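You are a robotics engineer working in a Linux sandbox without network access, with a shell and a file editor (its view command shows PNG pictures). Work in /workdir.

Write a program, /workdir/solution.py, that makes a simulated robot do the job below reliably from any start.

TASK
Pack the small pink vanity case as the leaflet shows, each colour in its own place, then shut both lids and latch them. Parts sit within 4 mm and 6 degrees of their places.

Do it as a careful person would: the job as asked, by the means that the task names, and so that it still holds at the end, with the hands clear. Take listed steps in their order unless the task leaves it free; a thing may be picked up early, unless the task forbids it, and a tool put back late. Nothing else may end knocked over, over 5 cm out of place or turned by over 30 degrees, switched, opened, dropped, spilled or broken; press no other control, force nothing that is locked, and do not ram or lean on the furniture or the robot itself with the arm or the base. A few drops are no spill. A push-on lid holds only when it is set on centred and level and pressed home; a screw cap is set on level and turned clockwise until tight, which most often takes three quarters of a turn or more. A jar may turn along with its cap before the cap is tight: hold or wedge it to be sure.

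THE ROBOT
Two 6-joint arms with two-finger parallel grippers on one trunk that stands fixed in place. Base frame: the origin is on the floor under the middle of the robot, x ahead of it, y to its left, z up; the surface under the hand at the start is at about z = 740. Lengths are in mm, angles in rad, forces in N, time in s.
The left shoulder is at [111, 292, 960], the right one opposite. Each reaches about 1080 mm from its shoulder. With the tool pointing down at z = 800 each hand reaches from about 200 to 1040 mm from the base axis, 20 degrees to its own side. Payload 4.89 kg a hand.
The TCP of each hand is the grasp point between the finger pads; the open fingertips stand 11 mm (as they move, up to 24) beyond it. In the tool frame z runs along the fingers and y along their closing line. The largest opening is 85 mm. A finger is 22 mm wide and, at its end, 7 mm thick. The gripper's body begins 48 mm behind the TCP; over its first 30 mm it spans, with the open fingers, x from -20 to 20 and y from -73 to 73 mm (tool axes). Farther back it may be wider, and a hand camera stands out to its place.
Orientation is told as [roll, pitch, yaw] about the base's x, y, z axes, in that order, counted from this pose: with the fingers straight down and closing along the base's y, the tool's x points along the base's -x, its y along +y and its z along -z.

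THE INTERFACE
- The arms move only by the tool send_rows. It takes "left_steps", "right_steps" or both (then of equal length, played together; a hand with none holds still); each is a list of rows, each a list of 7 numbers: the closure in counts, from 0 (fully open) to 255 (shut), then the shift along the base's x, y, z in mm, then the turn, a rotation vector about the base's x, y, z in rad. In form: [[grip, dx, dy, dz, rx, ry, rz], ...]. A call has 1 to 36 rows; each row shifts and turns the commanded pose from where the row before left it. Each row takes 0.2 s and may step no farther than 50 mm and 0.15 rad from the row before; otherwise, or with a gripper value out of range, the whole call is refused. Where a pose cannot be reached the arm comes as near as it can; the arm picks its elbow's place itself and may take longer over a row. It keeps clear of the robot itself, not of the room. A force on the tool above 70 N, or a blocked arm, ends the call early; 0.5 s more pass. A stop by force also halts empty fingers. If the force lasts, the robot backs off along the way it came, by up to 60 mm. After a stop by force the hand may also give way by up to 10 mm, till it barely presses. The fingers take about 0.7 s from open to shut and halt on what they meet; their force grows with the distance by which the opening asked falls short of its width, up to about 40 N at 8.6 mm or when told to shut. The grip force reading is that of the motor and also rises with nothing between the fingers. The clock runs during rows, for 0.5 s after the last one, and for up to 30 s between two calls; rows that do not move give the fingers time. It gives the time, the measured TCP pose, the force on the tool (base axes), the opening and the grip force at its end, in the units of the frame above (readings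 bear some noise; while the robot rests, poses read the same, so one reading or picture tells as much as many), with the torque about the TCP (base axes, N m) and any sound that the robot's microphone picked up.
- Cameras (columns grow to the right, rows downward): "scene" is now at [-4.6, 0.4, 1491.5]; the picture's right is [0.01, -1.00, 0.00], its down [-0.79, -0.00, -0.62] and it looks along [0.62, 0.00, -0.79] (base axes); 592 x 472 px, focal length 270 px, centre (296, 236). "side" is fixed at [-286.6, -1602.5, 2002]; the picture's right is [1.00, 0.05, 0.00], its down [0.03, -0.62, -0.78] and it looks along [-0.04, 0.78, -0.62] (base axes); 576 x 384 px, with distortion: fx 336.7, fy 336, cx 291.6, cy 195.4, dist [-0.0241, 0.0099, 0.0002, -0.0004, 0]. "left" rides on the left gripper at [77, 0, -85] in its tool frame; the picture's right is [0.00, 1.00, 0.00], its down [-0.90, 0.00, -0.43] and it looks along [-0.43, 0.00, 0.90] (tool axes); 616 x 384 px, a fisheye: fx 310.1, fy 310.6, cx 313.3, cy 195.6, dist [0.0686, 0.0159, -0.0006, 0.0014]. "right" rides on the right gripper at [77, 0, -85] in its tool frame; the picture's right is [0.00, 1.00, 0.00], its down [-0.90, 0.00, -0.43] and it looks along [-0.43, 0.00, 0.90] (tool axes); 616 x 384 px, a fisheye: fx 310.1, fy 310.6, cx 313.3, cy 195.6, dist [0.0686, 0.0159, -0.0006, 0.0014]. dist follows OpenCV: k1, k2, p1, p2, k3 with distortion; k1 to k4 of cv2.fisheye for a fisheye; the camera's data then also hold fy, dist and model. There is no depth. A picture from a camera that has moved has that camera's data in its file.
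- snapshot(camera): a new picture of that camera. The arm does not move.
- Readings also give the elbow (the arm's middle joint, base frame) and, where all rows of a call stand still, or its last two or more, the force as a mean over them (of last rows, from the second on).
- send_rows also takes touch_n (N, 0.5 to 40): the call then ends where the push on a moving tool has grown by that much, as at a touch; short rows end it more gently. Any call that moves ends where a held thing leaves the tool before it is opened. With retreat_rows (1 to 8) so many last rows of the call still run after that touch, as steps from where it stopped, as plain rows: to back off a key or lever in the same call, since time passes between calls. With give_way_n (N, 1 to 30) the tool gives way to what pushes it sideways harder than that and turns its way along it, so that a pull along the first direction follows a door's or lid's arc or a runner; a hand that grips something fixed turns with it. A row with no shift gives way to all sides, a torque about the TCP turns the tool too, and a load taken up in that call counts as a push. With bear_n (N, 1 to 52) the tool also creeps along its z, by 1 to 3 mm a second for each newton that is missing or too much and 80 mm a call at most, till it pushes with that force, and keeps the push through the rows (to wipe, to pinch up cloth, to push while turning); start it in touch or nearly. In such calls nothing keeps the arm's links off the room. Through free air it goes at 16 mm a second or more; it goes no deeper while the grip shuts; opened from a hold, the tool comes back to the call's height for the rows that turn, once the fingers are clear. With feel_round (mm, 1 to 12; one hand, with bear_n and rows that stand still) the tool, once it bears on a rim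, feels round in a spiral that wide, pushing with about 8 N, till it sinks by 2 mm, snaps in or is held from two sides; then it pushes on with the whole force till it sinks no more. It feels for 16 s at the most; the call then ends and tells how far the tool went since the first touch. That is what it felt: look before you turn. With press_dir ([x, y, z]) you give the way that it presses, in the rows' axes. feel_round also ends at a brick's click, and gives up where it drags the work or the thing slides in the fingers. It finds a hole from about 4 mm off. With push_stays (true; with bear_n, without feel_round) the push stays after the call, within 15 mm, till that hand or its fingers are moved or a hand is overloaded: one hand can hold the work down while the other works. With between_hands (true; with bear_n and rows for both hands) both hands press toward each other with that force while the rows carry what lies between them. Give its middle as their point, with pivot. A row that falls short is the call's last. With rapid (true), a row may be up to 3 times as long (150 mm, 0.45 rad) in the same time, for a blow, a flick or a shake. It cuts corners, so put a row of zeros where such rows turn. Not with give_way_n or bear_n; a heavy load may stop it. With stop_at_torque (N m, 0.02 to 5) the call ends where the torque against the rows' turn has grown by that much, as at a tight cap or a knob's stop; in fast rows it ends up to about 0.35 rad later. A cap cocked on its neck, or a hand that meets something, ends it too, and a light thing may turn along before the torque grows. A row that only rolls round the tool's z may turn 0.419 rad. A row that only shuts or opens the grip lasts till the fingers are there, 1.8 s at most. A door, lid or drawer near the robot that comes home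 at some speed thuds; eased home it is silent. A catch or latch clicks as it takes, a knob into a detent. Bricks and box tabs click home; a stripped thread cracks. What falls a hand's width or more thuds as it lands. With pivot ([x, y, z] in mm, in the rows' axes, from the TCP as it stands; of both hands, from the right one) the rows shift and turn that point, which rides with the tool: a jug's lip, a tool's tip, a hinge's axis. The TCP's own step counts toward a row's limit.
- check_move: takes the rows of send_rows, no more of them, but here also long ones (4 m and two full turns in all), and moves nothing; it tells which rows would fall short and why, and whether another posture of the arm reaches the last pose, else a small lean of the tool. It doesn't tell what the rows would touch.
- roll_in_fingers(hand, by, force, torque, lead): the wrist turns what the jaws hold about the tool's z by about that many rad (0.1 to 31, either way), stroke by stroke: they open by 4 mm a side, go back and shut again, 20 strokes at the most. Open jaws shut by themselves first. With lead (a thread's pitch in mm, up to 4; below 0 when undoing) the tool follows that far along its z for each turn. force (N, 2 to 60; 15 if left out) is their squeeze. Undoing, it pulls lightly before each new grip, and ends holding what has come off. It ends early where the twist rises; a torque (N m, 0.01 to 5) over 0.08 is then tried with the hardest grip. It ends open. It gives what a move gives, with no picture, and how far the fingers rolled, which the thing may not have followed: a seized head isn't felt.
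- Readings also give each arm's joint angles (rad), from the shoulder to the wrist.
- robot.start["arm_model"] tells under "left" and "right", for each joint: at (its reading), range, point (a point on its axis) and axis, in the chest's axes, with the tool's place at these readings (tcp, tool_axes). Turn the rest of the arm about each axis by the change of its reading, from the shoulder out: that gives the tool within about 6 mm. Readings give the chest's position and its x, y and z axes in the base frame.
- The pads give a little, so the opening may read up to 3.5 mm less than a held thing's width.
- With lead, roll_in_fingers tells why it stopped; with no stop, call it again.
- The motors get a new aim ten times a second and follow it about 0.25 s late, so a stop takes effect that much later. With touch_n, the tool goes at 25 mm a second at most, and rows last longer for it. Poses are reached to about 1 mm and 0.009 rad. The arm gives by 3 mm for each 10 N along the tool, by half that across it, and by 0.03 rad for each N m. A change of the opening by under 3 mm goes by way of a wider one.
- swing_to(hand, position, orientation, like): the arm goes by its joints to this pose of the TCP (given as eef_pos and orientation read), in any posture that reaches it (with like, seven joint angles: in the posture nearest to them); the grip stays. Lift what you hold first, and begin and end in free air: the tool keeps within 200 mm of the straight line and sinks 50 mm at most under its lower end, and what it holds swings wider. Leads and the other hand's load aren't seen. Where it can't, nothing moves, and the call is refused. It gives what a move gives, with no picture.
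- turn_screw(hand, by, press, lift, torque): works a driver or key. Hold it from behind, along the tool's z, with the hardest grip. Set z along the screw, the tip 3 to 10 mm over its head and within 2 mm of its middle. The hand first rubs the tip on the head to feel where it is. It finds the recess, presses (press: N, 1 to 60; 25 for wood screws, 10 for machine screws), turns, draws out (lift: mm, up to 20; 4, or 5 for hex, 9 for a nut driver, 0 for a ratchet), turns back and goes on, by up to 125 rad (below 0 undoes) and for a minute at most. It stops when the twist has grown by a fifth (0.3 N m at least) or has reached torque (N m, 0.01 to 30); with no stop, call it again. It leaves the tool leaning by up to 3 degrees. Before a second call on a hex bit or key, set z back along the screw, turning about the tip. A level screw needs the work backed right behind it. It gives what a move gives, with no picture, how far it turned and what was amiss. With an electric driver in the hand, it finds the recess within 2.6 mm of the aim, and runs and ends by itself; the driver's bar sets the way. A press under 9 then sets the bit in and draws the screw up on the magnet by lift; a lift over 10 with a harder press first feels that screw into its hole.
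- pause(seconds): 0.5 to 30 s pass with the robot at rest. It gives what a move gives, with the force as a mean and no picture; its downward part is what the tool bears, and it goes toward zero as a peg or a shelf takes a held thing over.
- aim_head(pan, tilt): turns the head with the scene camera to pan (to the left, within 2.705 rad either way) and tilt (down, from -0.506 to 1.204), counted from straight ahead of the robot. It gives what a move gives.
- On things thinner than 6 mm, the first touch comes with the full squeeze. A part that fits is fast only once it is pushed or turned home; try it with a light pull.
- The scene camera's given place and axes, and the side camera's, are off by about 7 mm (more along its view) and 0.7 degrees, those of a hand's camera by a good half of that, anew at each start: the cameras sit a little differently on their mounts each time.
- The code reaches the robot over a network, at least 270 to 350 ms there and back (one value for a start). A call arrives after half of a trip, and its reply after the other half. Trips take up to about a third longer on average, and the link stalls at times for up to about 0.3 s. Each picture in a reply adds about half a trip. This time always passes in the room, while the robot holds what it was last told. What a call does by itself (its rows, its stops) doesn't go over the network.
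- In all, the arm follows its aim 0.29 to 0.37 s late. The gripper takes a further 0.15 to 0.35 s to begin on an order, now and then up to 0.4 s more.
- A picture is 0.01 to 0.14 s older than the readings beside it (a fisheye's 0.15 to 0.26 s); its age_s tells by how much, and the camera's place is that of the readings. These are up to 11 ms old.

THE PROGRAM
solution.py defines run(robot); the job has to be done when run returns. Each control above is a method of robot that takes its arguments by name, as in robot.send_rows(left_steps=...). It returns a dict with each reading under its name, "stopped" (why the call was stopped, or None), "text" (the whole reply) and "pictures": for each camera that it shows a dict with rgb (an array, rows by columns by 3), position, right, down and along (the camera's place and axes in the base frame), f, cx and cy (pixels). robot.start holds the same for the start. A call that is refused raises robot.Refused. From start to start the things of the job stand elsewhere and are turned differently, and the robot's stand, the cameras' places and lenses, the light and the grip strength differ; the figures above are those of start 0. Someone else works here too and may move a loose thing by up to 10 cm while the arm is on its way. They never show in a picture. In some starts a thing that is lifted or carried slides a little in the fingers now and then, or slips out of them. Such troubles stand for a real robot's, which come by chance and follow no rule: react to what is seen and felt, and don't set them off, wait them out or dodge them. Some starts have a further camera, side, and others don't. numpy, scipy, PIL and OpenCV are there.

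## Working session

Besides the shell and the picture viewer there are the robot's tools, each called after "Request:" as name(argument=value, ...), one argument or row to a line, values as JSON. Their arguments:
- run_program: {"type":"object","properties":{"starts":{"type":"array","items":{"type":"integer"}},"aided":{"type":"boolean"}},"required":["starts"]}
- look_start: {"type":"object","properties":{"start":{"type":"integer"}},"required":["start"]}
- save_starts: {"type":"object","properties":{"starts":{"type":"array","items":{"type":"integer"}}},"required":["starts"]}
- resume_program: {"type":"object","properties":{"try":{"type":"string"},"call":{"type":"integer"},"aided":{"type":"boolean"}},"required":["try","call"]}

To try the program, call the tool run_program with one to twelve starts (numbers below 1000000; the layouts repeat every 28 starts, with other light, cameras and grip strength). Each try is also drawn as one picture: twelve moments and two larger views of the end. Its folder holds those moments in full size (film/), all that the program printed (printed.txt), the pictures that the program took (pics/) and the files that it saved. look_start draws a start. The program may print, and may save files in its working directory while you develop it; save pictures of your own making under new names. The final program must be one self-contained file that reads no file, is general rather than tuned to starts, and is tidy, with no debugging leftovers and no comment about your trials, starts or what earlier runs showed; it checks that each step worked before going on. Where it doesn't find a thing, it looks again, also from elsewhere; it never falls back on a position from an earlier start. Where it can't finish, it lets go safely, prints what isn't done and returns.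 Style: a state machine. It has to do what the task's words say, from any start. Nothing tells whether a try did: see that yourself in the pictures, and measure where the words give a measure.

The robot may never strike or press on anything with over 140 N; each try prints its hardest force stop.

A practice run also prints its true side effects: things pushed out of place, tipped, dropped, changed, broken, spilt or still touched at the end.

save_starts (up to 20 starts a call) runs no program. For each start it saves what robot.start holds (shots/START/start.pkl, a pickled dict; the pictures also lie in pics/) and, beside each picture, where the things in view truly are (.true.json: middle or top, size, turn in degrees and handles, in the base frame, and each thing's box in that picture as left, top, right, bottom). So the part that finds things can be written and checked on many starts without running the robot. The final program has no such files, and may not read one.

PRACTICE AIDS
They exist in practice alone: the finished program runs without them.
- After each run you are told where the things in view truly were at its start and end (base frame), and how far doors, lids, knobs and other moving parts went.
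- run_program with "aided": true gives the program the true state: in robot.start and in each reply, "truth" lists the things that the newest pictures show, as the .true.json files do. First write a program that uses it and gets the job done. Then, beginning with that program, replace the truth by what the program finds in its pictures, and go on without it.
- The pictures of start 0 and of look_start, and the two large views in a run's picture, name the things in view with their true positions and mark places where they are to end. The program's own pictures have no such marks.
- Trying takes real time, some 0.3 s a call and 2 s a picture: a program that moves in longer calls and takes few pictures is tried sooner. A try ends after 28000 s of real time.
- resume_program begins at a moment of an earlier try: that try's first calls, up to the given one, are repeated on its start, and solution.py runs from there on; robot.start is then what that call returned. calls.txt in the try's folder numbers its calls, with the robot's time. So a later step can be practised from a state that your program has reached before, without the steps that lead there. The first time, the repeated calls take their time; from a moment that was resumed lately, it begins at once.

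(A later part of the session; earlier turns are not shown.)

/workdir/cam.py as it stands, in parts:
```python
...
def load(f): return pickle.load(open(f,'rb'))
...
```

```bash
cd /workdir; cat src/c_things.py
```

```text
# ======== The things, and finding them ========

# hue and its half width in degrees, then the ranges of saturation and of brightness (the table's is 1)
COLOURS = {
    "red": (-2, 9, 0.48, 1.0, 0.35, 2.0), "pink": (-21, 17, 0.22, 0.52, 0.5, 2.0),
    "purple": (-76, 24, 0.2, 1.0, 0.2, 2.0), "orange": (22, 8, 0.52, 1.0, 0.58, 2.0),
    "teal": (170, 17, 0.2, 1.0, 0.28, 2.0), "yellow": (47, 9, 0.38, 1.0, 0.45, 2.0),
    "blue": (227, 16, 0.18, 1.0, 0.28, 2.0), "cream": (35, 12, 0.13, 0.43, 0.58, 2.0),
    "brown": (21, 13, 0.3, 1.0, 0.22, 0.75), "gold": (39, 6, 0.52, 1.0, 0.35, 2.0),
    "lemon": (49, 12, 0.33, 1.0, 0.42, 2.0), "green": (143, 12, 0.24, 1.0, 0.22, 2.0),
    "lilac": (-84, 16, 0.14, 0.58, 0.38, 2.0), "rose": (-16, 20, 0.08, 0.5, 0.42, 2.0),
    "white": (0, 360, -1.0, 0.2, 0.7, 3.0), "grey": (0, 360, -1.0, 0.23, 0.42, 3.0),
    "dark": (0, 360, -1.0, 0.3, -1.0, 0.66),
}


def ramp(value, middle, width):
    return np.clip(0.5 + (value - middle) / width, 0, 1)


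def largest(v):
    return np.maximum(np.maximum(v[..., 0], v[..., 1]), v[..., 2])


def foam_gain(views, case):
    """The gain for each colour that makes the foam grey and the table about 1."""
    spots = case.out(grid((-55, -25, 25, 55), span(-50, 50, 5), [FOAM]))
    foam = np.nanmedian(np.concatenate([view.sample(view.rgb, spots) for view in views]), 0)
    return np.array([0.415, 0.402, 0.42]) / foam


class ColourView(View):
    """A hand camera's picture in the case's frame, with the colours evened out. lenient: for shade and sheen."""

    def __init__(self, picture, mount, case, gain, fingers, lenient):
        super().__init__(picture)
        self.lenient = lenient
        self.correct(mount, case)
        self.even = cv2.GaussianBlur((self.rgb * gain).astype(np.float32), (0, 0), 0.6)
        self.hsv = cv2.cvtColor(np.minimum(self.even, float(252 * gain.min())), cv2.COLOR_RGB2HSV)
        self.open = np.ones_like(self.grey)
        for solid in fingers:
            cv2.fillConvexPoly(self.open, cv2.convexHull(self.project(solid.surface(12)).round().astype(np.int32)), 0)
        self.open = cv2.erode(self.open, np.ones((5, 5)))
        self.glare = ramp(np.sort(self.rgb, 2), 243, 20) @ np.float32([0, 2, 1])
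        self.maps = {}

    def like(self, colour):
        """How much each pixel looks like that colour."""
        if colour not in self.maps:
            hue, width, s0, s1, v0, v1 = COLOURS[colour]
            if self.lenient:
                width, s0, s1, v0, v1 = width + 3, 0.6 * s0, s1 + 0.1, 0.45 * v0, 1.7 * v1
            h, s, v = cv2.split(self.hsv)
            self.maps[colour] = (ramp(-abs(wrap(h - hue, 360)), -width - 6 * self.glare, 8)
                                 * ramp(s, s0 * 0.64 ** self.glare, 0.1) * ramp(-s, -s1, 0.1)
                                 * ramp(v, v0, 0.14) * ramp(-v, -v1, 0.14))
        return self.maps[colour]

    def standing_out(self, colour, on_table):
        """Where that colour shows. On the table, white shows only as the bright side of an edge."""
        if colour != "white":
            return self.like(colour)
        grey = self.even.mean(2)
        if not on_table:
            return ramp(grey, 0.75, 0.14) * self.like(colour)
        return ramp(grey / (cv2.GaussianBlur(grey, (0, 0), 4) + 0.01), 1, 0.04) * self.like("grey")

    def sees(self, points, blockers):
        """Which points are in the picture, and hidden neither by the fingers nor by these solids."""
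        seen = self.sample(self.open, points) > 0.5
        for solid in blockers:
            seen &= ~solid.hides(points, self.camera.origin)
        return seen


class Block:
    """A box-shaped solid."""

    def __init__(self, xs, ys, zs, frame=Frame()):
        self.low, self.high = np.sort([xs, ys, zs], axis=1).T.astype(float)
        self.frame = frame

    def moved(self, frame):
        return Block(*zip(self.low, self.high), frame @ self.frame)

    def corners(self):
        return self.frame.out(grid(*zip(self.low, self.high)))

    def surface(self, step):
        points = grid(*(span(low, high, step) for low, high in zip(self.low, self.high)))
        return self.frame.out(points[((points == self.low) | (points == self.high)).any(1)])

    def distance(self, points):
        q = self.frame.into(points)
        gap = np.maximum(self.low - q, q - self.high)
        return np.sqrt(np.maximum(gap, 0) ** 2 @ np.ones(3)) + np.minimum(largest(gap), 0)

    def hides(self, points, eye):
        q = self.frame.into(points)
        way = self.frame.into(eye) - q + 1e-9
        a, b = (self.low - q) / way, (self.high - q) / way
        return np.maximum(largest(np.minimum(a, b)), 0.01) < np.minimum(-largest(-np.maximum(a, b)), 1)


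class Rod:
    """A round solid along its frame's z."""

    def __init__(self, zs, radii, frame=Frame()):
        self.zs, self.radii, self.frame = zs, radii, frame

    def moved(self, frame):
        return Rod(self.zs, self.radii, frame @ self.frame)

    def corners(self):
        return self.frame.out(np.concatenate([circle(24) * r + z * Z for z, r in zip(self.zs, self.radii)]))

    def surface(self, step):
        ring = circle(round(2 * math.pi * max(self.radii) / step)) * max(self.radii)
        return self.frame.out(np.concatenate([ring + z * Z for z in span(self.zs[0], self.zs[-1], step)]))

    def distance(self, points):
        q = self.frame.into(points)
        side = np.hypot(q[..., 0], q[..., 1]) - max(self.radii)
        end = np.maximum(self.zs[0] - q[..., 2], q[..., 2] - self.zs[-1])
        return np.hypot(np.maximum(side, 0), np.maximum(end, 0)) + np.minimum(np.maximum(side, end), 0)


class Thing:
    """A part to pack. pieces: what pictures show of it, with the colours. The fingers close along its y."""

    def __init__(self, name, kind, width, place, pieces, telling=0, body=None):
        self.name, self.kind, self.width, self.place, self.pieces = name, kind, width, place, pieces
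        self.body = body or [piece for piece, _ in pieces]
        self.hulls = [piece.corners() for piece, _ in pieces]
        self.half = np.concatenate([solid.corners() for solid in self.body]).max(0)
        self.telling, self.slack = pieces[telling], 4.5 if kind == "box" else 8
        self.step = name.split()[-1]
        self.frame, self.score, self.packed = None, 0.0, False

    def surface(self):
        return np.concatenate([solid.surface(max(self.half) / 6) for solid in self.body])

    def solids(self, frame=None):
        return [solid.moved(frame or self.frame) for solid in self.body]

    def width_in(self, held):
        """How thick the thing is where the pads meet it. held: its frame in the tool's."""
        if abs(held.axes[1, 2]) > 0.7:
            return 2 * self.half[2]
        return 2 * self.half[1] if self.kind == "tube" and held.into(18 * Z)[2] < -4 else self.width

    def same_place(self, frame, other, within=6.0):
        """Whether these frames are, for this thing, much the same."""
        moved = np.concatenate(self.hulls) @ (other.axes - frame.axes).T
        turned = self.half[2] * abs(other.axes - frame.axes)[:, 2].max() if self.kind == "tube" else abs(moved).max()
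        return (abs(frame.into(other.origin)) < within + 0.04 * self.half).all() and turned < 1.5 * within

    def outline(self, view, frame, spacing=3.0):
        """The pieces' visible outlines: points in the thing's frame, outward normals in the picture, pieces."""
        eye = frame.into(view.camera.origin)[2]
        found, nearer = [], []
        for i in sorted(range(len(self.hulls)), key=lambda i: abs(self.hulls[i][:, 2].mean() - eye)):
            uv = view.project(frame.out(self.hulls[i]))
            order = cv2.convexHull(uv.astype(np.float32), returnPoints=False)[:, 0]
            order = np.r_[order, order[0]]
            sides = np.diff(uv[order], axis=0)
            lengths = np.r_[0, np.cumsum(np.linalg.norm(sides, axis=1))]
            count = int(np.clip(lengths[-1] / spacing, 4, 270 / spacing))
            along = (np.arange(count) + 0.5) * lengths[-1] / count
            points = np.stack([np.interp(along, lengths, c) for c in self.hulls[i][order].T], 1)
            normals = unit(sides[:, ::-1] * (1, -1))
            at, keep = view.project(frame.out(points)), np.ones(count, bool)
            for corners, outward in nearer:
                keep &= ((at[:, None] - corners) * outward).sum(-1).max(1) > 1
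            nearer.append((uv[order[:-1]], normals))
            found.append((points[keep], normals[np.searchsorted(lengths, along) - 1][keep], np.full(keep.sum(), i)))
        return [np.concatenate(column) for column in zip(*found)]

    def evidence(self, view, uv, normals, pieces, gap):
        """How much the picture shows an edge at uv, with the piece's colour inside it."""
        normals = normals.reshape(len(uv), *[1] * (uv.ndim - 2), 2)
        inside, outside = (pixels(view.even, uv + side * gap * normals) for side in (-1, 1))
        contrast = np.sqrt((inside - outside) ** 2 @ np.ones(3)) / ((inside + outside) @ np.ones(3) / 3 + 0.4)
        likeness = np.zeros(contrast.shape)
        for i in set(pieces):
            likeness[pieces == i] = pixels(view.like(self.pieces[i][1]), (uv - max(gap, 2) * normals)[pieces == i])
        return np.nan_to_num(contrast), np.nan_to_num(likeness)

    def match(self, views, frame, blockers, shifts=np.zeros((1, 3)), gap=1.5):
        """How well the pictures show the thing at each shift from frame, and how many pictures' worth they show."""
        total, worth = np.zeros(len(shifts)), 0.0
        for view in views:
            if not np.isfinite(view.sample(view.grey, frame.origin)):
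                continue
            points, normals, pieces = self.outline(view, frame, 2 * gap)
            points = frame.out(points)
            seen = view.sees(points, blockers)
            if seen.mean() > 0.3:
                uv = view.project(points[seen, None] + shifts)
                contrast, likeness = self.evidence(view, uv, normals[seen], pieces[seen], gap)
                total += (np.clip(contrast / 0.1 - 0.15, 0, 1) * likeness).sum(0) / len(seen)
                worth += seen.mean()
        return total / (worth + 0.25), worth

    def refine(self, views, frame, blockers, doubt, basis=np.eye(3), reaches=(5, 3, 2)):
        """Lays the outline onto the pictures' edges. doubt: how far frame may shift and turn, in basis's axes."""
        def placed(x):
            return frame.nudged(np.r_[basis @ x[:3], basis @ x[3:]])

        def misses(x):
            now = placed(x)
            return np.concatenate([((view.project(now.out(points)) - uv) * normals).sum(1)
                                   for view, points, uv, normals in edges])

        x = np.zeros(6)
        for reach in reaches:
            edges, now, offsets = [], placed(x), span(-reach, reach, 0.5)
            for view in views:
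                points, normals, pieces = self.outline(view, now)
                uv = view.project(now.out(points))
                contrast, likeness = self.evidence(view, uv[:, None] + normals[:, None] * offsets[:, None],
                                                   normals, pieces, 0.8)
                rough, strength = peaks(contrast * (0.1 + likeness) * (1 - 0.4 * (offsets / reach) ** 2), offsets)
                found = peaks(np.where(abs(offsets - rough[:, None]) < 1.6, contrast, 0), offsets)[0]
                good = (strength > 0.015) & view.sees(now.out(points), blockers)
                edges.append((view, points[good], (uv + normals * found[:, None])[good], normals[good]))
            x = solve(misses, x, np.zeros(6), np.array(doubt, float) / 3, 0.2 * reach, 1)
        return placed(x)


def divider(name, slot):
    pieces = [(Block((-89, 89), (-1.5, 1.5), (-30, 30)), "rose")]
    return Thing(name + " divider", "divider", 3, Frame.level(slot, 0, FLOOR + 30, QUARTER), pieces)


def lipstick(colour, hole):
    pieces = [(Rod((-36, -11), (10.6, 10.6)), colour), (Rod((-11, -6), (10.6, 10.6)), "gold"),
              (Rod((-6, 36), (10.6, 10.6)), colour)]
    return Thing(colour + " lip colour", "tube", 21.5, Frame.level(*hole[:2], FLOOR + 36), pieces, 2)


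def lacquer(colour, hole):
    pieces = [(Rod((-36, -1, 4), (14, 14, 9)), colour), (Rod((4, 36), (8.5, 7.6)), "grey")]
    return Thing(colour + " nail lacquer", "tube", 16, Frame.level(*hole[:2], FLOOR + 36), pieces)


def tint(colour, hole):
    pieces = [(Rod((-36.5, 10.5, 14.5), (17.6, 17.6, 12.5)), colour), (Rod((14.5, 36.5), (12, 12)), "gold")]
    return Thing(colour + " skin tint", "tube", 24, Frame.level(*hole[:2], FLOOR + 36.5), pieces,
                 int(colour == "cream"))


def tray():
    xs, ys = (-87.5, 87.5), (-117, 117)
    pieces = [(Block((-84, 84), (-113.6, 113.6), (0.9, 1)), "dark"), (Block((-22, 22), (-3, 3), (19.9, 20)), "grey")]
    body = ([Block(xs, ys, (-20, -17)), Block((-22, 22), (-3, 3), (-17, 20))]
            + [Block((-1.5, 1.5), ys, (-17, -7)), Block(xs, (-1.5, 1.5), (-17, -7))]
            + [Block((84.5 * s, 87.5 * s), ys, (-17, 1)) for s in (1, -1)]
            + [Block(xs, (114 * s, 117 * s), (-17, 1)) for s in (1, -1)])
    return Thing("tray", "tray", 6, Frame.level(0, 0, LEDGE + 20, QUARTER), pieces, 0, body)


def box(colour, length, back, left):
    xs = (-length / 2, length / 2)
    pieces = [(Block(xs, (-26, 26), (-10, 9.9)), "grey" if colour == "white" else colour),
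              (Block(xs, (-26, 26), (9.9, 10)), colour)]
    return Thing(colour + " box", "box", 52, Frame.level(57.7 * back, 42.6 * left, LEDGE + 12.3), pieces, 1)


def packing_list():
    """The parts in the leaflet's order, each with the place that the leaflet shows for its colour."""
    return [divider("back", SLOTS[0]), divider("front", SLOTS[1]),
            *map(lipstick, ("red", "pink", "purple", "orange"), HOLES[:4]),
            *map(lacquer, ("teal", "yellow", "blue"), HOLES[4:7]), *map(tint, ("cream", "brown"), HOLES[7:]), tray(),
            box("green", 90, 1, 1), box("lemon", 70, 1, -1), box("lilac", 90, -1, 1), box("white", 90, -1, -1)]


CELL = 4.0
SURE = {"divider": 0.55, "tube": 0.55, "tray": 0.8, "box": 0.7}
FAIR = 0.82
TURNED_OVER = Frame(axes=turn(math.pi * X))
OPEN, RAISED = math.radians(135), math.radians(45)
BODY = Block((-125, 125), (-95, 95), (MAT, RIM))
SHELL = ([Block((119.5 * s, 125 * s), (-95, 95), (MAT, RIM)) for s in (1, -1)]
         + [Block((-125, 125), (89.5 * s, 95 * s), (MAT, RIM)) for s in (1, -1)]
         + [Block((111 * s, 120 * s), (-90, 90), (LEDGE - 5, LEDGE)) for s in (1, -1)])
PADDING = Block((-120, 120), (-90, 90), (MAT, FOAM))
LATCHES = {"back latch": 75, "front latch": -75}


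def lid_frame(side, angle):
    """The hinge of the left (1) or right (-1) lid."""
    return Frame((0, 97 * side, RIM), turn(-side * angle * X))


def lid_solids(side, angle, hollow):
    """That lid, as one block or wall by wall; the right one with its open latches."""
    hinge, xs, ys, zs = lid_frame(side, angle), (-125, 125), (0, -97 * side), (0, 35)
    latches = [Block((x - 22, x + 22), (-228, -168), (812, 872), hinge @ lid_frame(side, OPEN).inverse())
               for x in LATCHES.values() if side < 0]
    walls = ([Block(xs, ys, (29, 35), hinge)] + [Block((119 * s, 125 * s), ys, zs, hinge) for s in (1, -1)]
             + [Block(xs, (y * side, (y - 7) * side), zs, hinge) for y in (0, -90)])
    return (walls if hollow else [Block(xs, ys, zs, hinge)]) + latches


def leaflet_solids(foot):
    sheet = Block((0, 6), (-215, 215), (0, 300), foot @ Frame(axes=turn(LEAFLET_LEAN * Y)))
    return [sheet, Block((60, 200), (-215, 215), (0, 110), foot), Block((120, 200), (-215, 215), (0, 220), foot)]


def footprint(half, yaw):
    """A filter, in cells of the map, that answers to a patch with this rectangular outline."""
    cells = CELL * np.arange(-(max(half) // CELL) - 6, max(half) // CELL + 7)
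    gap = Block((-half[0], half[0]), (-half[1], half[1]), (-99, 99), Frame.level(0, 0, 0, yaw)).distance(
        grid(cells, cells, [0])).reshape(len(cells), -1)
    return -gap * np.exp(-(gap / 6) ** 2)


def likely_spots(thing, views, area, blockers, floor, heights, half):
    """Where the pictures agree on a patch of the thing's colour and this size: x, y and yaw, the likeliest first."""
    xs, ys = (np.arange(*limits, CELL) for limits in area)
    points = grid(xs, ys, heights) + floor * Z
    total, count = np.zeros(len(points)), np.zeros(len(points))
    for view in views:
        seen = view.sees(points, blockers)
        total += seen * np.nan_to_num(view.sample(view.standing_out(thing.telling[1], floor < MAT), points))
        count += seen
    agreed = ((total / (count + 0.5)) ** 2).reshape(len(xs), len(ys), -1).max(2)
    yaws = np.arange(45) * math.pi / 45
    if thing.kind == "tube":
        answers = np.array([cv2.GaussianBlur(agreed, (0, 0), 7 / CELL)])
    else:
        answers = np.array([cv2.filter2D(agreed, -1, footprint(half, yaw)) for yaw in yaws])
    best = answers.max(0)
    tops = np.argwhere((best == cv2.dilate(best, np.ones((7, 7)))) & (best > 0.02))
    return [(xs[i], ys[j], yaws[answers[:, i, j].argmax()]) for i, j in sorted(tops, key=lambda top: -best[tuple(top)])]


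def settle(thing, views, frames, blockers, reach):
    """The best fit of a resting thing that starts near one of these frames, with its score."""
    shifts = grid(span(-reach, reach, 4.5), span(-reach, reach, 4.5), [0])
    near = sorted((view for view in views if view.sees(frames[0].origin, blockers)),
                  key=lambda view: np.linalg.norm(view.camera.origin - frames[0].origin))[:3]
    starts = []
    for frame in frames:
        scores = thing.match(near, frame, blockers, shifts, 3.0)[0]
        starts.append((scores.max(), Frame(frame.origin + shifts[scores.argmax()], frame.axes)))
    fits = []
    for _, frame in starts[:1] + sorted(starts[1:], key=lambda start: -start[0])[:2]:
        standing = thing.kind == "tube" and frame.axes[2, 2] > 0.9
        doubt = (10, 10, 3) + ((0.005, 0.005, 1e-4) if standing else (0.06, 0.06, 0.3))
        frame = thing.refine(views, frame, blockers, doubt, reaches=(6, 4, 3, 2))
        fallen = {"divider": abs(frame.axes[2, 1]) > 0.08, "box": abs(frame.axes[2, 2]) < 0.3}.get(thing.kind)
        fits.append(((0.75 if fallen else 1) * thing.match(views, frame, blockers)[0][0], frame))
    return max(fits, key=lambda fit: fit[0])


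def patches(thing):
    """For each way in which the thing may rest: the heights and half size of the patch that tells it."""
    if thing.kind == "divider":
        return [([45], (89, 7)), ([5], (89, 30))]
    if thing.kind == "box":
        return [([2 * thing.half[up]], np.delete(thing.half, up)) for up in (2, 1, 0)]
    middle = thing.telling[0].corners()[:, 2].mean() + thing.half[2]
    return [([thing.half[0], middle] if thing.kind == "tube" else [middle], thing.half[:2])]


def lying(x, y, z, yaw, lean=QUARTER):
    """The frame of a tube on its side, with its top toward yaw."""
    return Frame((x, y, z), turn(yaw * Z) @ turn(lean * Y))


def resting_frames(thing, x, y, yaw, floor):
    """The frames in which the thing may rest with its telling patch here, the upright one first."""
    frames = [Frame.level(x, y, floor + thing.half[2], yaw)]
    if thing.kind == "tube":
        middle = thing.telling[0].corners().mean(0)
        for lean in (QUARTER,) if floor < MAT else (QUARTER, 1.05, 0.6):
            z = floor + thing.half[0] * math.sin(lean) + (thing.half[2] + middle[2]) * math.cos(lean)
            frames += [lying(x, y, z, way, lean) @ Frame(-middle) for way in np.arange(20) * math.pi / 10]
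    if thing.kind == "divider":
        frames += [Frame.level(x, y, floor + 2 + 28 * math.cos(lean), yaw) @ Frame(axes=turn(lean * X))
                   for lean in (QUARTER, *np.outer((1, -1), (0.3, 0.6, 0.9, 1.2)).flat)]
    if thing.kind == "box":
        leans = [*np.outer((0.4, -0.4, 0.8, -0.8), X), 0.3 * Y, -0.3 * Y] if floor > MAT else []
        for axes in (turn(QUARTER * X), turn(QUARTER * Z) @ turn(QUARTER * Y), *map(turn, leans)):
            frames.append(Frame.level(x, y, floor + abs(axes[2]) @ thing.half, yaw) @ Frame(axes=axes))
    return frames


def faces(thing, views, frame, blockers):
    """For each picture that shows a box's large face: how it faces the top (-1 to 1), points on it, which are seen."""
    xs, ys = span(6 - thing.half[0], thing.half[0] - 6, 1.5), span(-20, 20, 1.5)
    for view in views:
        facing = unit(frame.into(view.camera.origin))[2]
        points = frame.out(grid(xs, ys, [thing.half[2] * np.sign(facing)])).reshape(len(xs), len(ys), 3)
        seen = view.sees(points, blockers)
        if abs(facing) > 0.3 and seen.mean() > 0.4:
            yield view, facing, points, seen


def filled(thing, views, frame, blockers):
    """Whether the face of a box over the case has the box's colour."""
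    parts = [view.sample(view.standing_out(thing.telling[1], False), points[seen]).mean()
             for view, _, points, seen in faces(thing, views, frame, blockers)]
    return sum(parts) > 0.5 * len(parts)


def by_its_label(thing, views, frame, blockers):
    """That frame of a box, turned over if the pictures show a blank top or a printed bottom."""
    votes = 0.0
    for view, facing, points, seen in faces(thing, views, frame, blockers):
        grey = np.where(seen, view.sample(np.log(view.even.mean(2) + 0.1), points), np.nan)
        ripples = abs(2 * grey[3:-3] - grey[6:] - grey[:-6]) > 0.07
        votes += facing if ripples.sum() > 0.1 * seen.sum() else -facing
    return frame if votes >= 0 else frame @ TURNED_OVER


def tumble(thing, views, frame, blockers):
    """The best fit, starting from frame, of a thing that may lie any way on whatever is under it. With its score."""
    ways = grid((0, -1, 1), (0, -1, 1), [0] if thing.kind == "tube" else (0, -1, 1)) * 16 / max(thing.half)
    for reach in (1, 1, 0.7, 0.5, 0.35, 0.25):
        shifts = reach * grid(*[span(-14, 14, 7)] * 3)
        frames = [frame @ Frame(axes=turn(reach * way)) for way in ways]
        scores = np.array([thing.match(views, frame, blockers, shifts, 1.5 + 2 * reach)[0] for frame in frames])
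        best_frame, best_shift = np.unravel_index(scores.argmax(), scores.shape)
        frame = frames[best_frame].shifted(shifts[best_shift])
    frame = thing.refine(views, frame, blockers, (6, 6, 6, 0.2, 0.2, 0.2))
    return thing.match(views, frame, blockers)[0][0], frame


def locate(thing, views, area, blockers, taken, floor=(TABLE + MAT) / 2):
    """Searches the area for the thing, away from the solids that are taken. Gives the best score and frame."""
    def spots():
        for heights, half in patches(thing):
            yield from [spot for spot in likely_spots(thing, views, area, blockers, floor, heights, half)
                        if all(solid.distance(np.r_[spot[:2], solid.frame.origin[2]]) > 2 for solid in taken)][:most]

    on_table, best = floor < MAT, (0.0, None)
    most, apart = 6 if on_table else 2, 12 if thing.kind == "divider" else 5
    for spot in spots():
        reach = 9 if thing.kind == "box" else 18
        score, frame = settle(thing, views, resting_frames(thing, *spot, floor), blockers, reach)
        starts = [frame, frame @ Frame(axes=turn(math.pi * Y))][:1 + (thing.kind == "tube" and frame.axes[2, 2] < 0.5)]
        fits = [(score, frame)] + [settle(thing, views, [start], blockers, 0) for start in starts[1:]]
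        dev("ends" if len(fits) > 1 else None, thing.name, score, fits[-1][0])
        if not on_table:
            tumbled = (tumble(thing, views, start, blockers) for start in starts)
            fits += [(0.9 * score, frame) for score, frame in tumbled]
            fits = [fit for fit in fits if thing.kind != "box" or filled(thing, views, fit[1], blockers)]
        for score, frame in fits:
            if score > best[0] and not any(solid.distance(frame.origin) < apart for solid in taken):
                best = score, frame
        if best[0] > SURE[thing.kind]:
            break
    if thing.kind == "box" and best[1]:
        return best[0], by_its_label(thing, views, best[1], blockers)
    return best
```

```bash
cd /workdir; python - <<'E'
import glob,json,numpy as np
for d in ['runs/004_start0','runs/005_start0','runs/006_start0','runs/007_start0']:
    for f in sorted(glob.glob(d+'/pics/*.json'))[:40]:
        j=json.load(open(f))
        a=j.get('along') or j.get('forward')
        if a and a[0]>0.7: print(f,np.round(j['position']),np.round(a,2))
E
ls pics runs/004_start0 runs/005_start0
```

```text
pics:

runs/004_start0:
c0.pkl
c0.png
c1.pkl
c1.png
calls.txt
film.png
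l0.pkl
l0.png
l1.pkl
l1.png
printed.txt
s0.pkl
s0.png
s1.pkl
s1.png
solution.py

runs/005_start0:
calls.txt
film.png
l0.pkl
l0.png
l1.pkl
l1.png
l2.pkl
l2.png
l3.pkl
l3.png
l4.pkl
l4.png
l5.pkl
l5.png
l6.pkl
l6.png
l7.pkl
l7.png
l8.pkl
l8.png
printed.txt
solution.py
```

```bash
cd /workdir; python - <<'E'
import cv2,numpy as np
ims=[cv2.imread('runs/005_start0/l%d.png'%i) for i in range(9)]
ims=[cv2.resize(i,(462,288),interpolation=cv2.INTER_AREA) for i in ims]
cv2.imwrite('v/a.png',np.vstack([np.hstack(ims[i:i+3]) for i in (0,3,6)]))
print(cv2.imread('runs/005_start0/l0.png').shape)
E
```

```text
(384, 616, 3)
```

View /workdir/v/a.png

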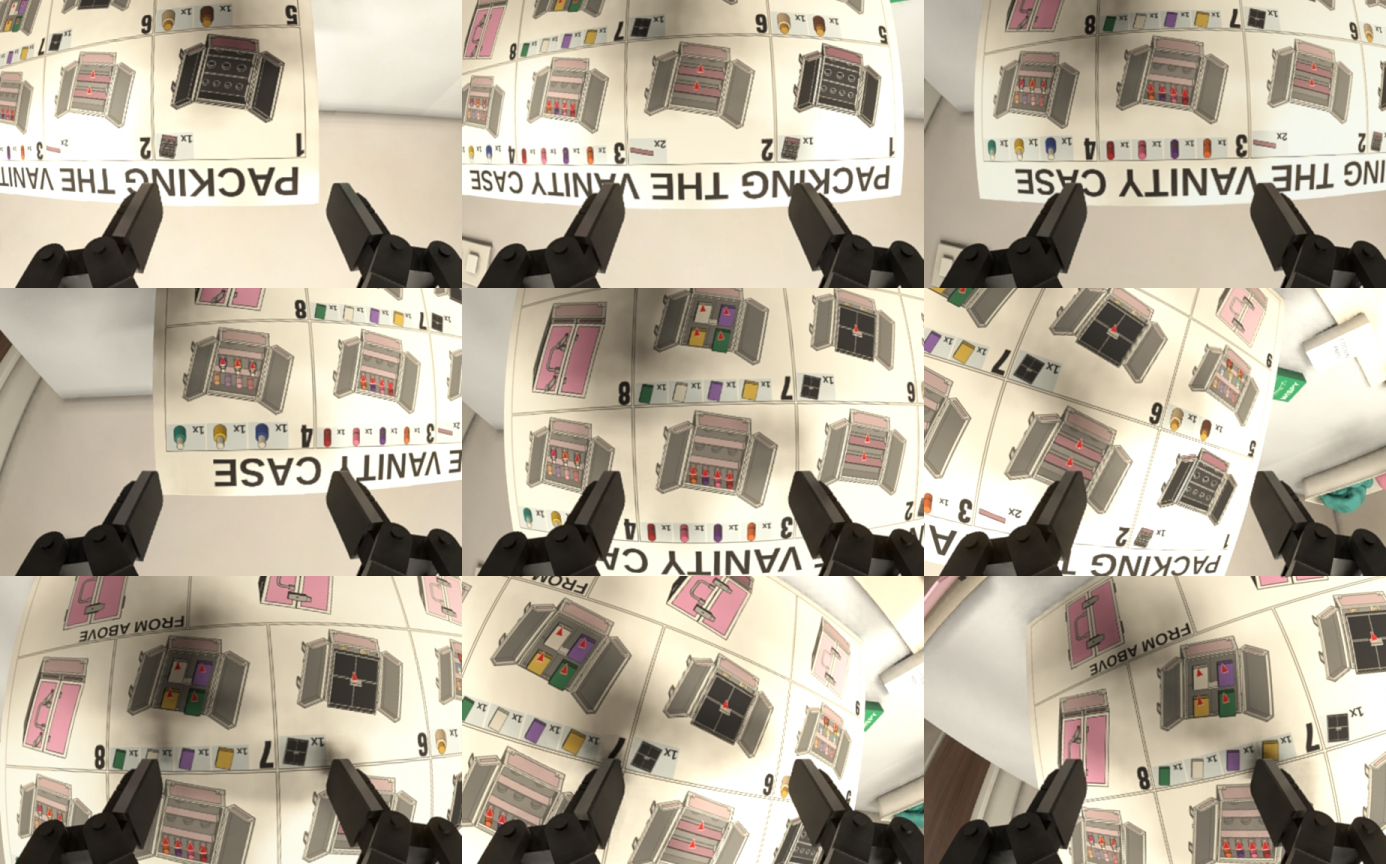

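```bash
cd /workdir; cat src/b_calib.py | sed -n 85,125p; grep -l "leaf" *.py; python - <<'E'
import glob,json,numpy as np
d='runs/053_start167'
for f in sorted(glob.glob(d+'/pics/*.json')):
    j=json.load(open(f))
    if j['along'][0]>0.15: print(f,np.round(j['position']),np.round(j['along'],2))
print(j)
E
ls runs | grep -E '^(04[3-9]|053)' | tr '\n' ' '
```

```text
def foam_edges(view, case, reach):
    """Where the picture shows the foam's marks: their numbers, pixels and normals in the picture."""
    points, normals, slot = foam_marks()
    offsets = span(-reach, reach, 0.25)
    grey = cv2.GaussianBlur(np.log(view.grey + 8), (0, 0), 0.6)

    def profile(shift):
        return view.sample(grey, case.out(points[:, None] + normals[:, None] * (offsets + shift)[:, None]))

    step, groove = profile(0.7) - profile(-0.7), (profile(2.4) + profile(-2.4)) / 2 - profile(0)
    found, strength = peaks(np.where(slot[:, None], groove, step), offsets)
    points = points + normals * found[:, None]
    uv = view.project(case.out(points))
    along = unit(view.project(case.out(points + np.cross(normals, Z))) - uv)
    seen = np.flatnonzero(strength > 0.04)
    return seen, uv[seen], along[seen, ::-1] * (1, -1)


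def calibrate(views, case):
    """Fits the case's frame and the camera's mount to one hand's pictures of the foam."""
    points = foam_marks()[0]
    x = expected = np.r_[case.origin, case.yaw, np.zeros(6)]
    doubt = np.array([50, 50, 0.05, 1, 1.5, 1.5, 1.5, 2e-3, 2e-3, 2e-3])

    def misses(x):
        marks = Frame.level(*x[:4]).out(points)
        return [((view.correct(x[4:]).project(marks[seen]) - uv) * normal).sum(1)
                for view, (seen, uv, normal) in zip(views, edges)]

    for reach in (3.5, 2.5, 1.75):
        case = Frame.level(*x[:4])
        edges = [foam_edges(view.correct(x[4:]), case if reach < 3 else foam_offset(view, case), reach)
                 for view in views]
        x = solve(lambda x: np.concatenate(misses(x)), x, expected, doubt, 0.3, 2)
    agreeing = [int((abs(miss) < 0.8).sum()) for miss in misses(x)]
    dev("calib", x[:3], x[3] * 1000, x[4:] * [1, 1, 1, 1e3, 1e3, 1e3], agreeing)
    return (Frame.level(x[0], x[1], 0, x[3]), x[4:]) if min(agreeing) > 120 else None

lay.py
ld.py
solution.py
t10.py
t12.py
t15.py
t17.py
t19.py
t23.py
t3.py
t37.py
t5.py
t8.py
t9.py
runs/053_start167/pics/000_left.json [ 351.  430. 1125.] [ 0.43 -0.   -0.9 ]
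runs/053_start167/pics/000_right.json [ 484.  -20. 1164.] [ 0.43  0.   -0.9 ]
runs/053_start167/pics/000_scene.json [ -11.   -4. 1487.] [ 0.55 -0.03 -0.84]
runs/053_start167/pics/004_scene.json [ -11.   -4. 1487.] [ 0.55 -0.03 -0.84]
runs/053_start167/pics/011_left.json [ 404.   59. 1050.] [ 0.16 -0.4  -0.9 ]
runs/053_start167/pics/036_left.json [ 264.   18. 1090.] [ 0.24  0.17 -0.96]
runs/053_start167/pics/040_left.json [ 264.  298. 1091.] [ 0.38 -0.   -0.92]
runs/053_start167/pics/043_left.json [ 533.  287. 1110.] [ 0.34 -0.   -0.94]
runs/053_start167/pics/047_left.json [ 614.  436. 1100.] [ 0.22 -0.19 -0.96]
runs/053_start167/pics/060_right.json [ 405. -142. 1050.] [ 0.15  0.4  -0.91]
runs/053_start167/pics/064_right.json [458. -42. 975.] [ 0.15 -0.   -0.99]
runs/053_start167/pics/082_right.json [ 513. -505. 1080.] [ 0.24  0.3  -0.92]
runs/053_start167/pics/086_right.json [ 313. -394. 1100.] [ 0.39 -0.   -0.92]
runs/053_start167/pics/100_right.json [ 393. -120. 1012.] [ 0.24  0.35 -0.9 ]
runs/053_start167/pics/101_left.json [ 334.  356. 1090.] [ 0.31 -0.81 -0.5 ]
runs/053_start167/pics/125_right.json [ 486. -126. 1011.] [ 0.18  0.38 -0.91]
runs/053_start167/pics/126_left.json [ 334.  356. 1090.] [ 0.31 -0.81 -0.5 ]
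runs/053_start167/pics/144_left.json [225. 198. 956.] [ 0.38 -0.21 -0.9 ]
runs/053_start167/pics/152_left.json [ 489.  -65. 1026.] [ 0.43 -0.   -0.9 ]
runs/053_start167/pics/153_right.json [ 334. -444. 1091.] [ 0.32  0.81 -0.5 ]
runs/053_start167/pics/161_left.json [ 487.  -65. 1001.] [ 0.43 -0.   -0.9 ]
runs/053_start167/pics/166_left.json [395. 231. 963.] [ 0.43 -0.   -0.9 ]
runs/053_start167/pics/174_left.json [ 488.  -22. 1024.] [ 0.44 -0.   -0.9 ]
runs/053_start167/pics/175_right.json [ 334. -444. 1091.] [ 0.32  0.81 -0.5 ]
runs/053_start167/pics/184_left.json [487. -22. 999.] [ 0.44  0.   -0.9 ]
runs/053_start167/pics/188_left.json [333. 257. 961.] [ 0.42 -0.11 -0.9 ]
runs/053_start167/pics/197_right.json [ 334. -444. 1091.] [ 0.32  0.81 -0.5 ]
runs/053_start167/pics/209_left.json [483. 236. 963.] [ 0.43 -0.   -0.9 ]
runs/053_start167/pics/218_right.json [ 334. -444. 1091.] [ 0.32  0.81 -0.5 ]
runs/053_start167/pics/230_left.json [321. 455. 958.] [ 0.37  0.22 -0.9 ]
runs/053_start167/pics/238_left.json [ 406.  -44. 1027.] [ 0.43  0.   -0.9 ]
runs/053_start167/pics/239_right.json [ 334. -444. 1091.] [ 0.32  0.81 -0.5 ]
runs/053_start167/pics/247_left.json [ 406.  -44. 1002.] [ 0.43  0.   -0.9 ]
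runs/053_start167/pics/251_left.json [256. 264. 973.] [ 0.24  0.   -0.97]
runs/053_start167/pics/260_right.json [ 334. -444. 1091.] [ 0.32  0.81 -0.5 ]
runs/053_start167/pics/280_right.json [ 334. -444. 1091.] [ 0.32  0.81 -0.5 ]
runs/053_start167/pics/294_left.json [382. 440. 958.] [ 0.37  0.22 -0.9 ]
runs/053_start167/pics/301_left.json [ 327.   -3. 1028.] [ 0.42  0.   -0.91]
runs/053_start167/pics/302_right.json [ 334. -444. 1091.] [ 0.32  0.81 -0.5 ]
runs/053_start167/pics/311_left.json [ 326.   -3. 1002.] [ 0.43  0.   -0.9 ]
runs/053_start167/pics/315_left.json [555. 181. 964.] [ 0.41  0.11 -0.9 ]
runs/053_start167/pics/322_left.json [ 327.  -84. 1028.] [ 0.42  0.   -0.91]
runs/053_start167/pics/323_right.json [ 334. -444. 1091.] [ 0.32  0.81 -0.5 ]
runs/053_start167/pics/331_left.json [ 326.  -83. 1001.] [ 0.42  0.   -0.91]
runs/053_start167/pics/337_left.json [ 412.   58. 1050.] [ 0.15 -0.4  -0.91]
runs/053_start167/pics/340_left.json [ 434.  -42. 1079.] [ 0.24 -0.   -0.97]
runs/053_start167/pics/347_right.json [ 394. -365.  958.] [ 0.19 -0.38 -0.9 ]
runs/053_start167/pics/355_left.json [ 334.  358. 1090.] [ 0.31 -0.81 -0.5 ]
runs/053_start167/pics/374_left.json [ 434.  -43. 1080.] [ 0.24  0.   -0.97]
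runs/053_start167/pics/378_left.json [503. 261. 958.] [ 0.32  0.29 -0.9 ]
runs/053_start167/pics/386_left.json [351. -85. 983.] [ 0.43 -0.   -0.9 ]
runs/053_start167/pics/387_right.json [ 334. -445. 1089.] [ 0.31  0.81 -0.5 ]
runs/053_start167/pics/397_left.json [ 349.  -86. 1010.] [ 0.43 -0.   -0.9 ]
runs/053_start167/pics/409_left.json [465. -87. 981.] [ 0.42  0.   -0.91]
runs/053_start167/pics/410_right.json [ 334. -445. 1089.] [ 0.31  0.81 -0.5 ]
runs/053_start167/pics/418_left.json [ 466.  -86. 1013.] [ 0.41  0.   -0.91]
runs/053_start167/pics/423_left.json [703. 387. 958.] [ 0.18 -0.39 -0.91]
runs/053_start167/pics/430_left.json [349.  -1. 982.] [ 0.42  0.   -0.91]
runs/053_start167/pics/431_right.json [ 334. -445. 1089.] [ 0.31  0.81 -0.5 ]
runs/053_start167/pics/441_left.json [ 349.   -0. 1011.] [ 0.42  0.   -0.91]
runs/053_start167/pics/453_left.json [466.   0. 980.] [ 0.43 -0.01 -0.9 ]
runs/053_start167/pics/454_right.json [ 334. -445. 1089.] [ 0.31  0.81 -0.5 ]
runs/053_start167/pics/462_left.json [ 465.    0. 1011.] [ 0.43 -0.01 -0.9 ]
runs/053_start167/pics/469_left.json [ 413.   56. 1049.] [ 0.16 -0.39 -0.9 ]
runs/053_start167/pics/472_left.json [ 434.  -45. 1079.] [ 0.25  0.01 -0.97]
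{'position': [434.0, -44.7, 1078.9], 'right': [0.0014, 1.0, 0.0086], 'down': [0.9695, -0.0036, 0.2452], 'along': [0.2452, 0.0079, -0.9694], 'f': 310.1, 'cx': 313.3, 'cy': 195.6, 'fy': 310.6, 'dist': [0.0686, 0.0159, -0.0006, 0.0014], 'model': 'fisheye', 'age_s': 0.212}
043_start129 044_start129 045_start133 046_start133 047_start133 048_start143 048_start144 048_start145 048_start146 048_start147 048_start148 048_start149 048_start150 048_start151 048_start152 048_start153 048_start154 049_start155 049_start156 049_start157 049_start158 049_start159 049_start160 049_start161 049_start162 049_start163 049_start164 049_start165 049_start166 053_start166 053_start167 053_start168 053_start169 053_start170 053_start171 053_start172 053_start173 053_start174 053_start175 053_start176 053_start177 
```

```bash
cd /workdir; cat src/a_base.py; cat src/e_hand.py
```

```text
"""Packs the vanity case as its leaflet shows, then shuts both lids and latches them.

The left hand packs the tubes and boxes, the right hand the dividers and the tray; the idle hand's camera watches
the case. Things are found by laying their outlines onto the hand cameras' pictures, and are set down by touch.
Packer, at the end of the file, is the state machine.

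Unless told otherwise, places are in the case's frame: from its middle, x to its back, y to its left, z from the floor.
"""
import collections
import functools
import math

import cv2
import numpy as np
from scipy.spatial.transform import Rotation

# ======== Geometry and cameras ========

X, Y, Z = np.eye(3)
QUARTER = math.pi / 2

TABLE, MAT, FLOOR, FOAM, LEDGE, RIM, TRAY_RIM = 740.0, 746.0, 751.0, 764.5, 830.0, 843.0, 851.0
LEAFLET_LEAN = math.radians(30)
SLOTS = (40.0, -40.0)
HOLES = ([(81.0, y, 12.0) for y in (63, 21, -21, -63)] + [(0.0, y, 15.5) for y in (56, 0, -56)]
         + [(-81.0, y, 19.0) for y in (40, -40)])


def turn(vector):
    return Rotation.from_rotvec(vector).as_matrix()


def unit(v):
    return v / (np.linalg.norm(v, axis=-1, keepdims=True) + 1e-12)


def wrap(angle, period=2 * math.pi):
    return (angle + period / 2) % period - period / 2


def grid(*ranges):
    return np.stack(np.meshgrid(*ranges, indexing="ij"), -1).reshape(-1, len(ranges)).astype(float)


def span(low, high, step):
    return np.linspace(low, high, max(1, round(abs(high - low) / step)) + 1)


def circle(count):
    angles = np.arange(count) * 2 * math.pi / count
    return np.c_[np.cos(angles), np.sin(angles), np.zeros(count)]


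def spread(points, spots):
    """The points, turned and shifted to each row (x, y, yaw) of spots."""
    c, s = np.cos(spots[:, 2:]), np.sin(spots[:, 2:])
    x, y, z = np.asarray(points, float).T
    return np.stack([spots[:, :1] + c * x - s * y, spots[:, 1:2] + s * x + c * y, z + 0 * c], -1)


def solve(misses, x, expected, doubt, noise, rounds=4):
    """Robust least squares: small misses(x), with x near what is expected."""
    x = np.array(x, float)
    for _ in range(rounds):
        r = misses(x)
        slope = np.stack([(misses(x + step) - r) / 1e-4 for step in 1e-4 * np.eye(len(x))], 1)
        change = np.zeros(len(x))
        for _ in range(6):
            weighted = slope.T / (noise ** 2 + (r + slope @ change) ** 2 / 4)
            normal = weighted @ slope + np.diag(1 / doubt ** 2)
            change = -np.linalg.solve(normal, weighted @ r + (x - expected) / doubt ** 2)
        x += change
    return x


class Frame:
    """A place and a turn."""

    def __init__(self, origin=(0, 0, 0), axes=np.eye(3)):
        self.origin, self.axes = np.array(origin, float), np.array(axes, float)

    @staticmethod
    def level(x, y, z=0.0, yaw=0.0):
        return Frame((x, y, z), turn(yaw * Z))

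    @property
    def yaw(self):
        return math.atan2(self.axes[1, 0], self.axes[0, 0])

    def out(self, points):
        return np.asarray(points, float) @ self.axes.T + self.origin

    def into(self, points):
        return (np.asarray(points, float) - self.origin) @ self.axes

    def inverse(self):
        return Frame(-self.origin @ self.axes, self.axes.T)

    def shifted(self, shift):
        return Frame(self.origin + shift, self.axes)

    def spun(self, point, angle):
        """Turned about the upright line through that point."""
        return Frame(point, turn(angle * Z)) @ self.shifted(-point)

    def nudged(self, change):
        return Frame(self.origin + change[:3], turn(change[3:]) @ self.axes)

    def is_near(self, other, distance, angle):
        return (np.linalg.norm(self.origin - other.origin) < distance
                and np.trace(self.axes.T @ other.axes) > 1 + 2 * math.cos(angle))

    def __matmul__(self, other):
        return Frame(self.out(other.origin), self.axes @ other.axes)


def rotation_between(a, b):
    return Rotation.from_matrix(b.axes @ a.axes.T).as_rotvec()


def pixels(image, uv):
    """The image's values at uv, NaN outside it."""
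    count = uv.size // 2
    padded = np.zeros((count // 64 + 1, 64, 2), np.float32)
    padded.reshape(-1, 2)[:count] = uv.reshape(-1, 2)
    values = cv2.remap(image, padded, None, cv2.INTER_LINEAR, borderValue=(math.nan,) * 4)
    return values.reshape(-1, *image.shape[2:])[:count].reshape(uv.shape[:-1] + image.shape[2:])


class View:
    """A picture with its camera."""

    def __init__(self, picture):
        u, _, vt = np.linalg.svd(np.array([picture["right"], picture["down"], picture["along"]], float).T)
        self.given = self.camera = Frame(picture["position"], u @ vt)
        self.focal = np.array([picture["f"], picture.get("fy", picture["f"])])
        self.centre = np.array([picture["cx"], picture["cy"]])
        self.fisheye = picture["dist"] if picture.get("model") == "fisheye" else None
        self.rgb = np.asarray(picture["rgb"], np.float32)
        self.grey = self.rgb.mean(2)

    def correct(self, mount, world=Frame()):
        self.camera = world.inverse() @ self.given @ Frame().nudged(mount)
        return self

    def project(self, points):
        q = self.camera.into(points)
        if self.fisheye is None:
            return q[..., :2] / q[..., 2:] * self.focal + self.centre
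        r = np.hypot(q[..., 0], q[..., 1]) + 1e-9
        t = np.arctan2(r, q[..., 2])
        t2, k = t * t, self.fisheye
        bent = t * (1 + t2 * (k[0] + t2 * (k[1] + t2 * (k[2] + t2 * k[3]))))
        return q[..., :2] * (bent / r)[..., None] * self.focal + self.centre

    def sample(self, image, points):
        return pixels(image, self.project(points))



# ======== The hands ========

CAMERA_TILT = math.atan2(0.4318, 0.902)
CAMERA = Frame((77, 0, -85), turn(-CAMERA_TILT * Y) @ turn(QUARTER * Z))


def camera_at(x, y, z, slant, yaw):
    """The tool's frame that puts its camera there, looking toward yaw at this slant from straight down."""
    tool = tool_at((x, y, z), CAMERA_TILT - slant, yaw)
    return tool.shifted(-tool.axes @ CAMERA.origin)


class Hand:
    """One arm with its gripper and camera. The frames that it takes and gives are in the case's frame."""

    def __init__(self, robot, side):
        self.robot, self.side, self.outward = robot, side, 1 if side == "left" else -1
        self.case, self.mount, self.gain = Frame(), np.zeros(6), None
        self.reply, self.closure, self.load = robot.start, 0, np.zeros((0, 3))
        self.aim, self.barred = self.tool, []

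    @property
    def tool(self):
        angles = Rotation.from_euler("xyz", self.reply[self.side + "_orientation"])
        return self.case.inverse() @ Frame(self.reply[self.side + "_eef_pos"], angles.as_matrix() @ DOWN)

    @property
    def opening(self):
        return self.reply[self.side + "_opening"]

    @property
    def force(self):
        return self.reply[self.side + "_ft_force"] @ self.case.axes

    def set_case(self, case):
        self.aim, self.case = case.inverse() @ self.case @ self.aim, case

    def wrist(self, tool):
        """The arm's heading, and the wrist's three joints from the hand back, in the base frame."""
        tool = self.case @ tool
        middle = tool.out(-242 * Z)
        x, y = middle[:2] - (60, 420 * self.outward)
        heading = math.atan2(y, x) + self.outward * math.asin(134 / max(math.hypot(x, y), 135))
        left = np.array([-math.sin(heading), math.cos(heading), 0])
        behind = middle - 100 * unit(np.cross(tool.axes[:, 2], left))
        return heading, np.array([middle, behind, behind + 134 * self.outward * left])

    def twist(self, tool):
        """How far the last joint is from the middle of its range."""
        return wrap(Frame(axes=(self.case @ tool).axes @ DOWN).yaw - self.wrist(tool)[0])

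    def stretch(self, tool):
        return np.linalg.norm(self.wrist(tool)[1][2] - (60, 420 * self.outward, 960))

    def reaches(self, tool):
        return (165 < self.stretch(tool) < 805 and abs(self.twist(tool)) < 2.85
                and not any(tool.is_near(other, 30, 0.2) for other in self.barred))

    def elbow_room(self, tool, room):
        return room.clearance(self.case.into(self.wrist(tool)[1]), 70 + ROOMY) - 70

    def awkwardness(self, tool):
        return 0.5 * abs(self.twist(tool)) + max(0, 230 - self.stretch(tool)) / 5

    def track(self, path, step, ease=((), ()), begin=None):
        """Frames in the base frame along the path from the present aim, about a step apart."""
        def pose(tool):
            roll, pitch, _ = Rotation.from_matrix((self.case @ tool).axes @ DOWN).as_euler("xyz")
            return [*self.case.out(tool.origin), roll, pitch, self.wrist(tool)[0] + self.twist(tool)]

        poses = np.array([pose(tool) for tool in (begin or self.aim, *path)])
        legs = np.linalg.norm(np.diff(poses, axis=0).reshape(-1, 2, 3), axis=2) / (step, min(step / 100, 0.125))
        marks = np.cumsum([0, *legs.max(1) + 1e-6])
        parts = [*ease[0], *[1] * max(0, math.ceil(marks[-1] - sum(ease[0] + ease[1]))), *ease[1]]
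        along = np.cumsum([0, *parts]) / sum(parts) * marks[-1]
        return [Frame(p[:3], Rotation.from_euler("xyz", p[3:]).as_matrix() @ DOWN)
                for p in np.stack([np.interp(along, marks, column) for column in poses.T], 1)]

    def steps(self, frames):
        """The rows that lead from each of these frames to the next. The robot counts shifts in tenths of a mm."""
        return [[self.closure, *(b.origin.round(1) - a.origin.round(1)).tolist(), *rotation_between(a, b).tolist()]
                for a, b in zip(frames, frames[1:])]

    def send(self, rows, **options):
        """Plays the rows. Tells whether they were cut short."""
        for first in range(0, len(rows), 36):
            self.reply = self.robot.send_rows(**{self.side + "_steps": rows[first:first + 36]}, **options)
            if self.reply["stopped"] or "out of reach" in self.reply["text"]:
                dev("REACH" if not self.reply["stopped"] else None, self.tool.origin, self.stretch(self.tool))
                break
        else:
            if self.tool.is_near(self.aim, 15, 0.1):
                return False
            dev("MISS", self.tool.origin - self.aim.origin)
        self.aim = self.tool
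        return True

    def move(self, *path, step=45.0, **options):
        """Goes along the path by so many mm a row. Tells whether it was stopped."""
        rows = self.steps(self.track(path, step, ((0.5,), (0.6, 0.3, 0.1)) if step > 5 else ((), ())))
        self.aim = path[-1]
        return self.send(rows, **options)

    def follows(self, path):
        """Whether the arm can follow this path."""
        frames = self.track(path, 25)
        rows = self.steps(frames[:-1:len(frames) // 36 + 1] + frames[-1:])
        return "fall short" not in self.robot.check_move(**{self.side + "_steps": rows})["text"]

    def can_go(self, *path):
        """The same, and if it can't, the path's end is barred."""
        if self.follows(path):
            return True
        dev("BARRED", path[-1].origin, self.stretch(path[-1]))
        self.barred.append(path[-1])
        return False

    def lifted(self, tool, height):
        """That frame, raised till neither the gripper nor its load is below this height."""
        return tool.shifted(Z * max(0, height - tool.out(np.r_[gripper(40), self.load])[:, 2].min()))

    def route(self, goal, room, heights, least_x):
        """A path to the goal over whatever lies between, as low as is safe, and this far ahead of the robot."""
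        def clearance(tool):
            return min(room.clearance(tool.out(points), 25), self.elbow_room(tool, room) + 25 - ROOMY,
                       self.stretch(tool) - 150)

        points, start = np.r_[gripper(85)[::3], self.load], self.lifted(self.aim, room.floor + 8)
        needed = np.clip(min(clearance(start), clearance(goal)) - 3, 1, 19)
        dev("NARROW" if needed < 2 else None, clearance(start), clearance(goal), start.origin, goal.origin)
        for height in heights:
            ends = [tool.shifted(Z * max(0, height - tool.origin[2])) for tool in (start, goal)]
            ahead = [tool.shifted(X * max(0, least_x - self.case.out(tool.origin)[0])) for tool in ends]
            path = [ends[0], *ahead, ends[1], goal]
            if all(clearance(self.case.inverse() @ tool) >= needed for tool in self.track(path, 20, begin=start)):
                break
        return path

    def travel(self, goal, room):
        """Goes to the goal, by a detour where the arm would meet the body. Tells whether it failed to get there."""
        for heights in ((0, 920, 960, 1000, 1040, 1080, 1120), (1060, 1120)):
            routes = (self.route(goal, room, heights, least_x) for least_x in (0, 450, 580))
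            path = next(filter(self.follows, routes), None)
            dev("DETOUR" if not path or not (path[0].is_near(path[1], 1, 1) and path[2].is_near(path[3], 1, 1)) else None, path and path[1].origin, path and path[2].origin)
            if not self.move(*(path or self.route(goal, room, heights, 0))):
                return False
            if len(self.load):
                break
        if not path:
            self.barred.append(goal)
        return True

    def trim(self, goal, point):
        """Corrects the aim till this point of the tool's frame stands where goal has it."""
        for _ in range(2):
            miss = goal.out(point) - self.tool.out(point)
            if np.linalg.norm(miss[:2]) < 0.6 or self.move(self.aim.shifted(0.7 * miss), step=0.6):
                break

    def ease_off(self):
        """Steps aside from whatever pushes the tool sideways."""
        for _ in range(3):
            push = self.force * (1, 1, 0)
            if np.linalg.norm(push) < 2.5 or self.move(self.aim.shifted(0.15 * push + 0.3 * unit(push)), step=0.6):
                break
            dev("eased", push)

    def holds(self, width):
        """Whether the fingers squeeze something of that width."""
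        if self.reply[self.side + "_finger_force"] < 10:
            self.grip()
        return max(1.0, width - 4.5) < self.opening < width + 3

    def grip(self, opening=0.0, wait=True):
        self.closure = int(np.clip(round(3 * (85 - opening)), 0, 255))
        return wait and self.send([[self.closure] + [0.0] * 6])

    def picture(self):
        return self.robot.snapshot(camera=self.side)["pictures"][self.side]

    def fingers(self):
        return [solid.moved(self.tool) for solid in finger_solids(self.opening)]

    def look(self, lenient=True):
        return ColourView(self.picture(), self.mount, self.case, self.gain, self.fingers(), lenient)
```

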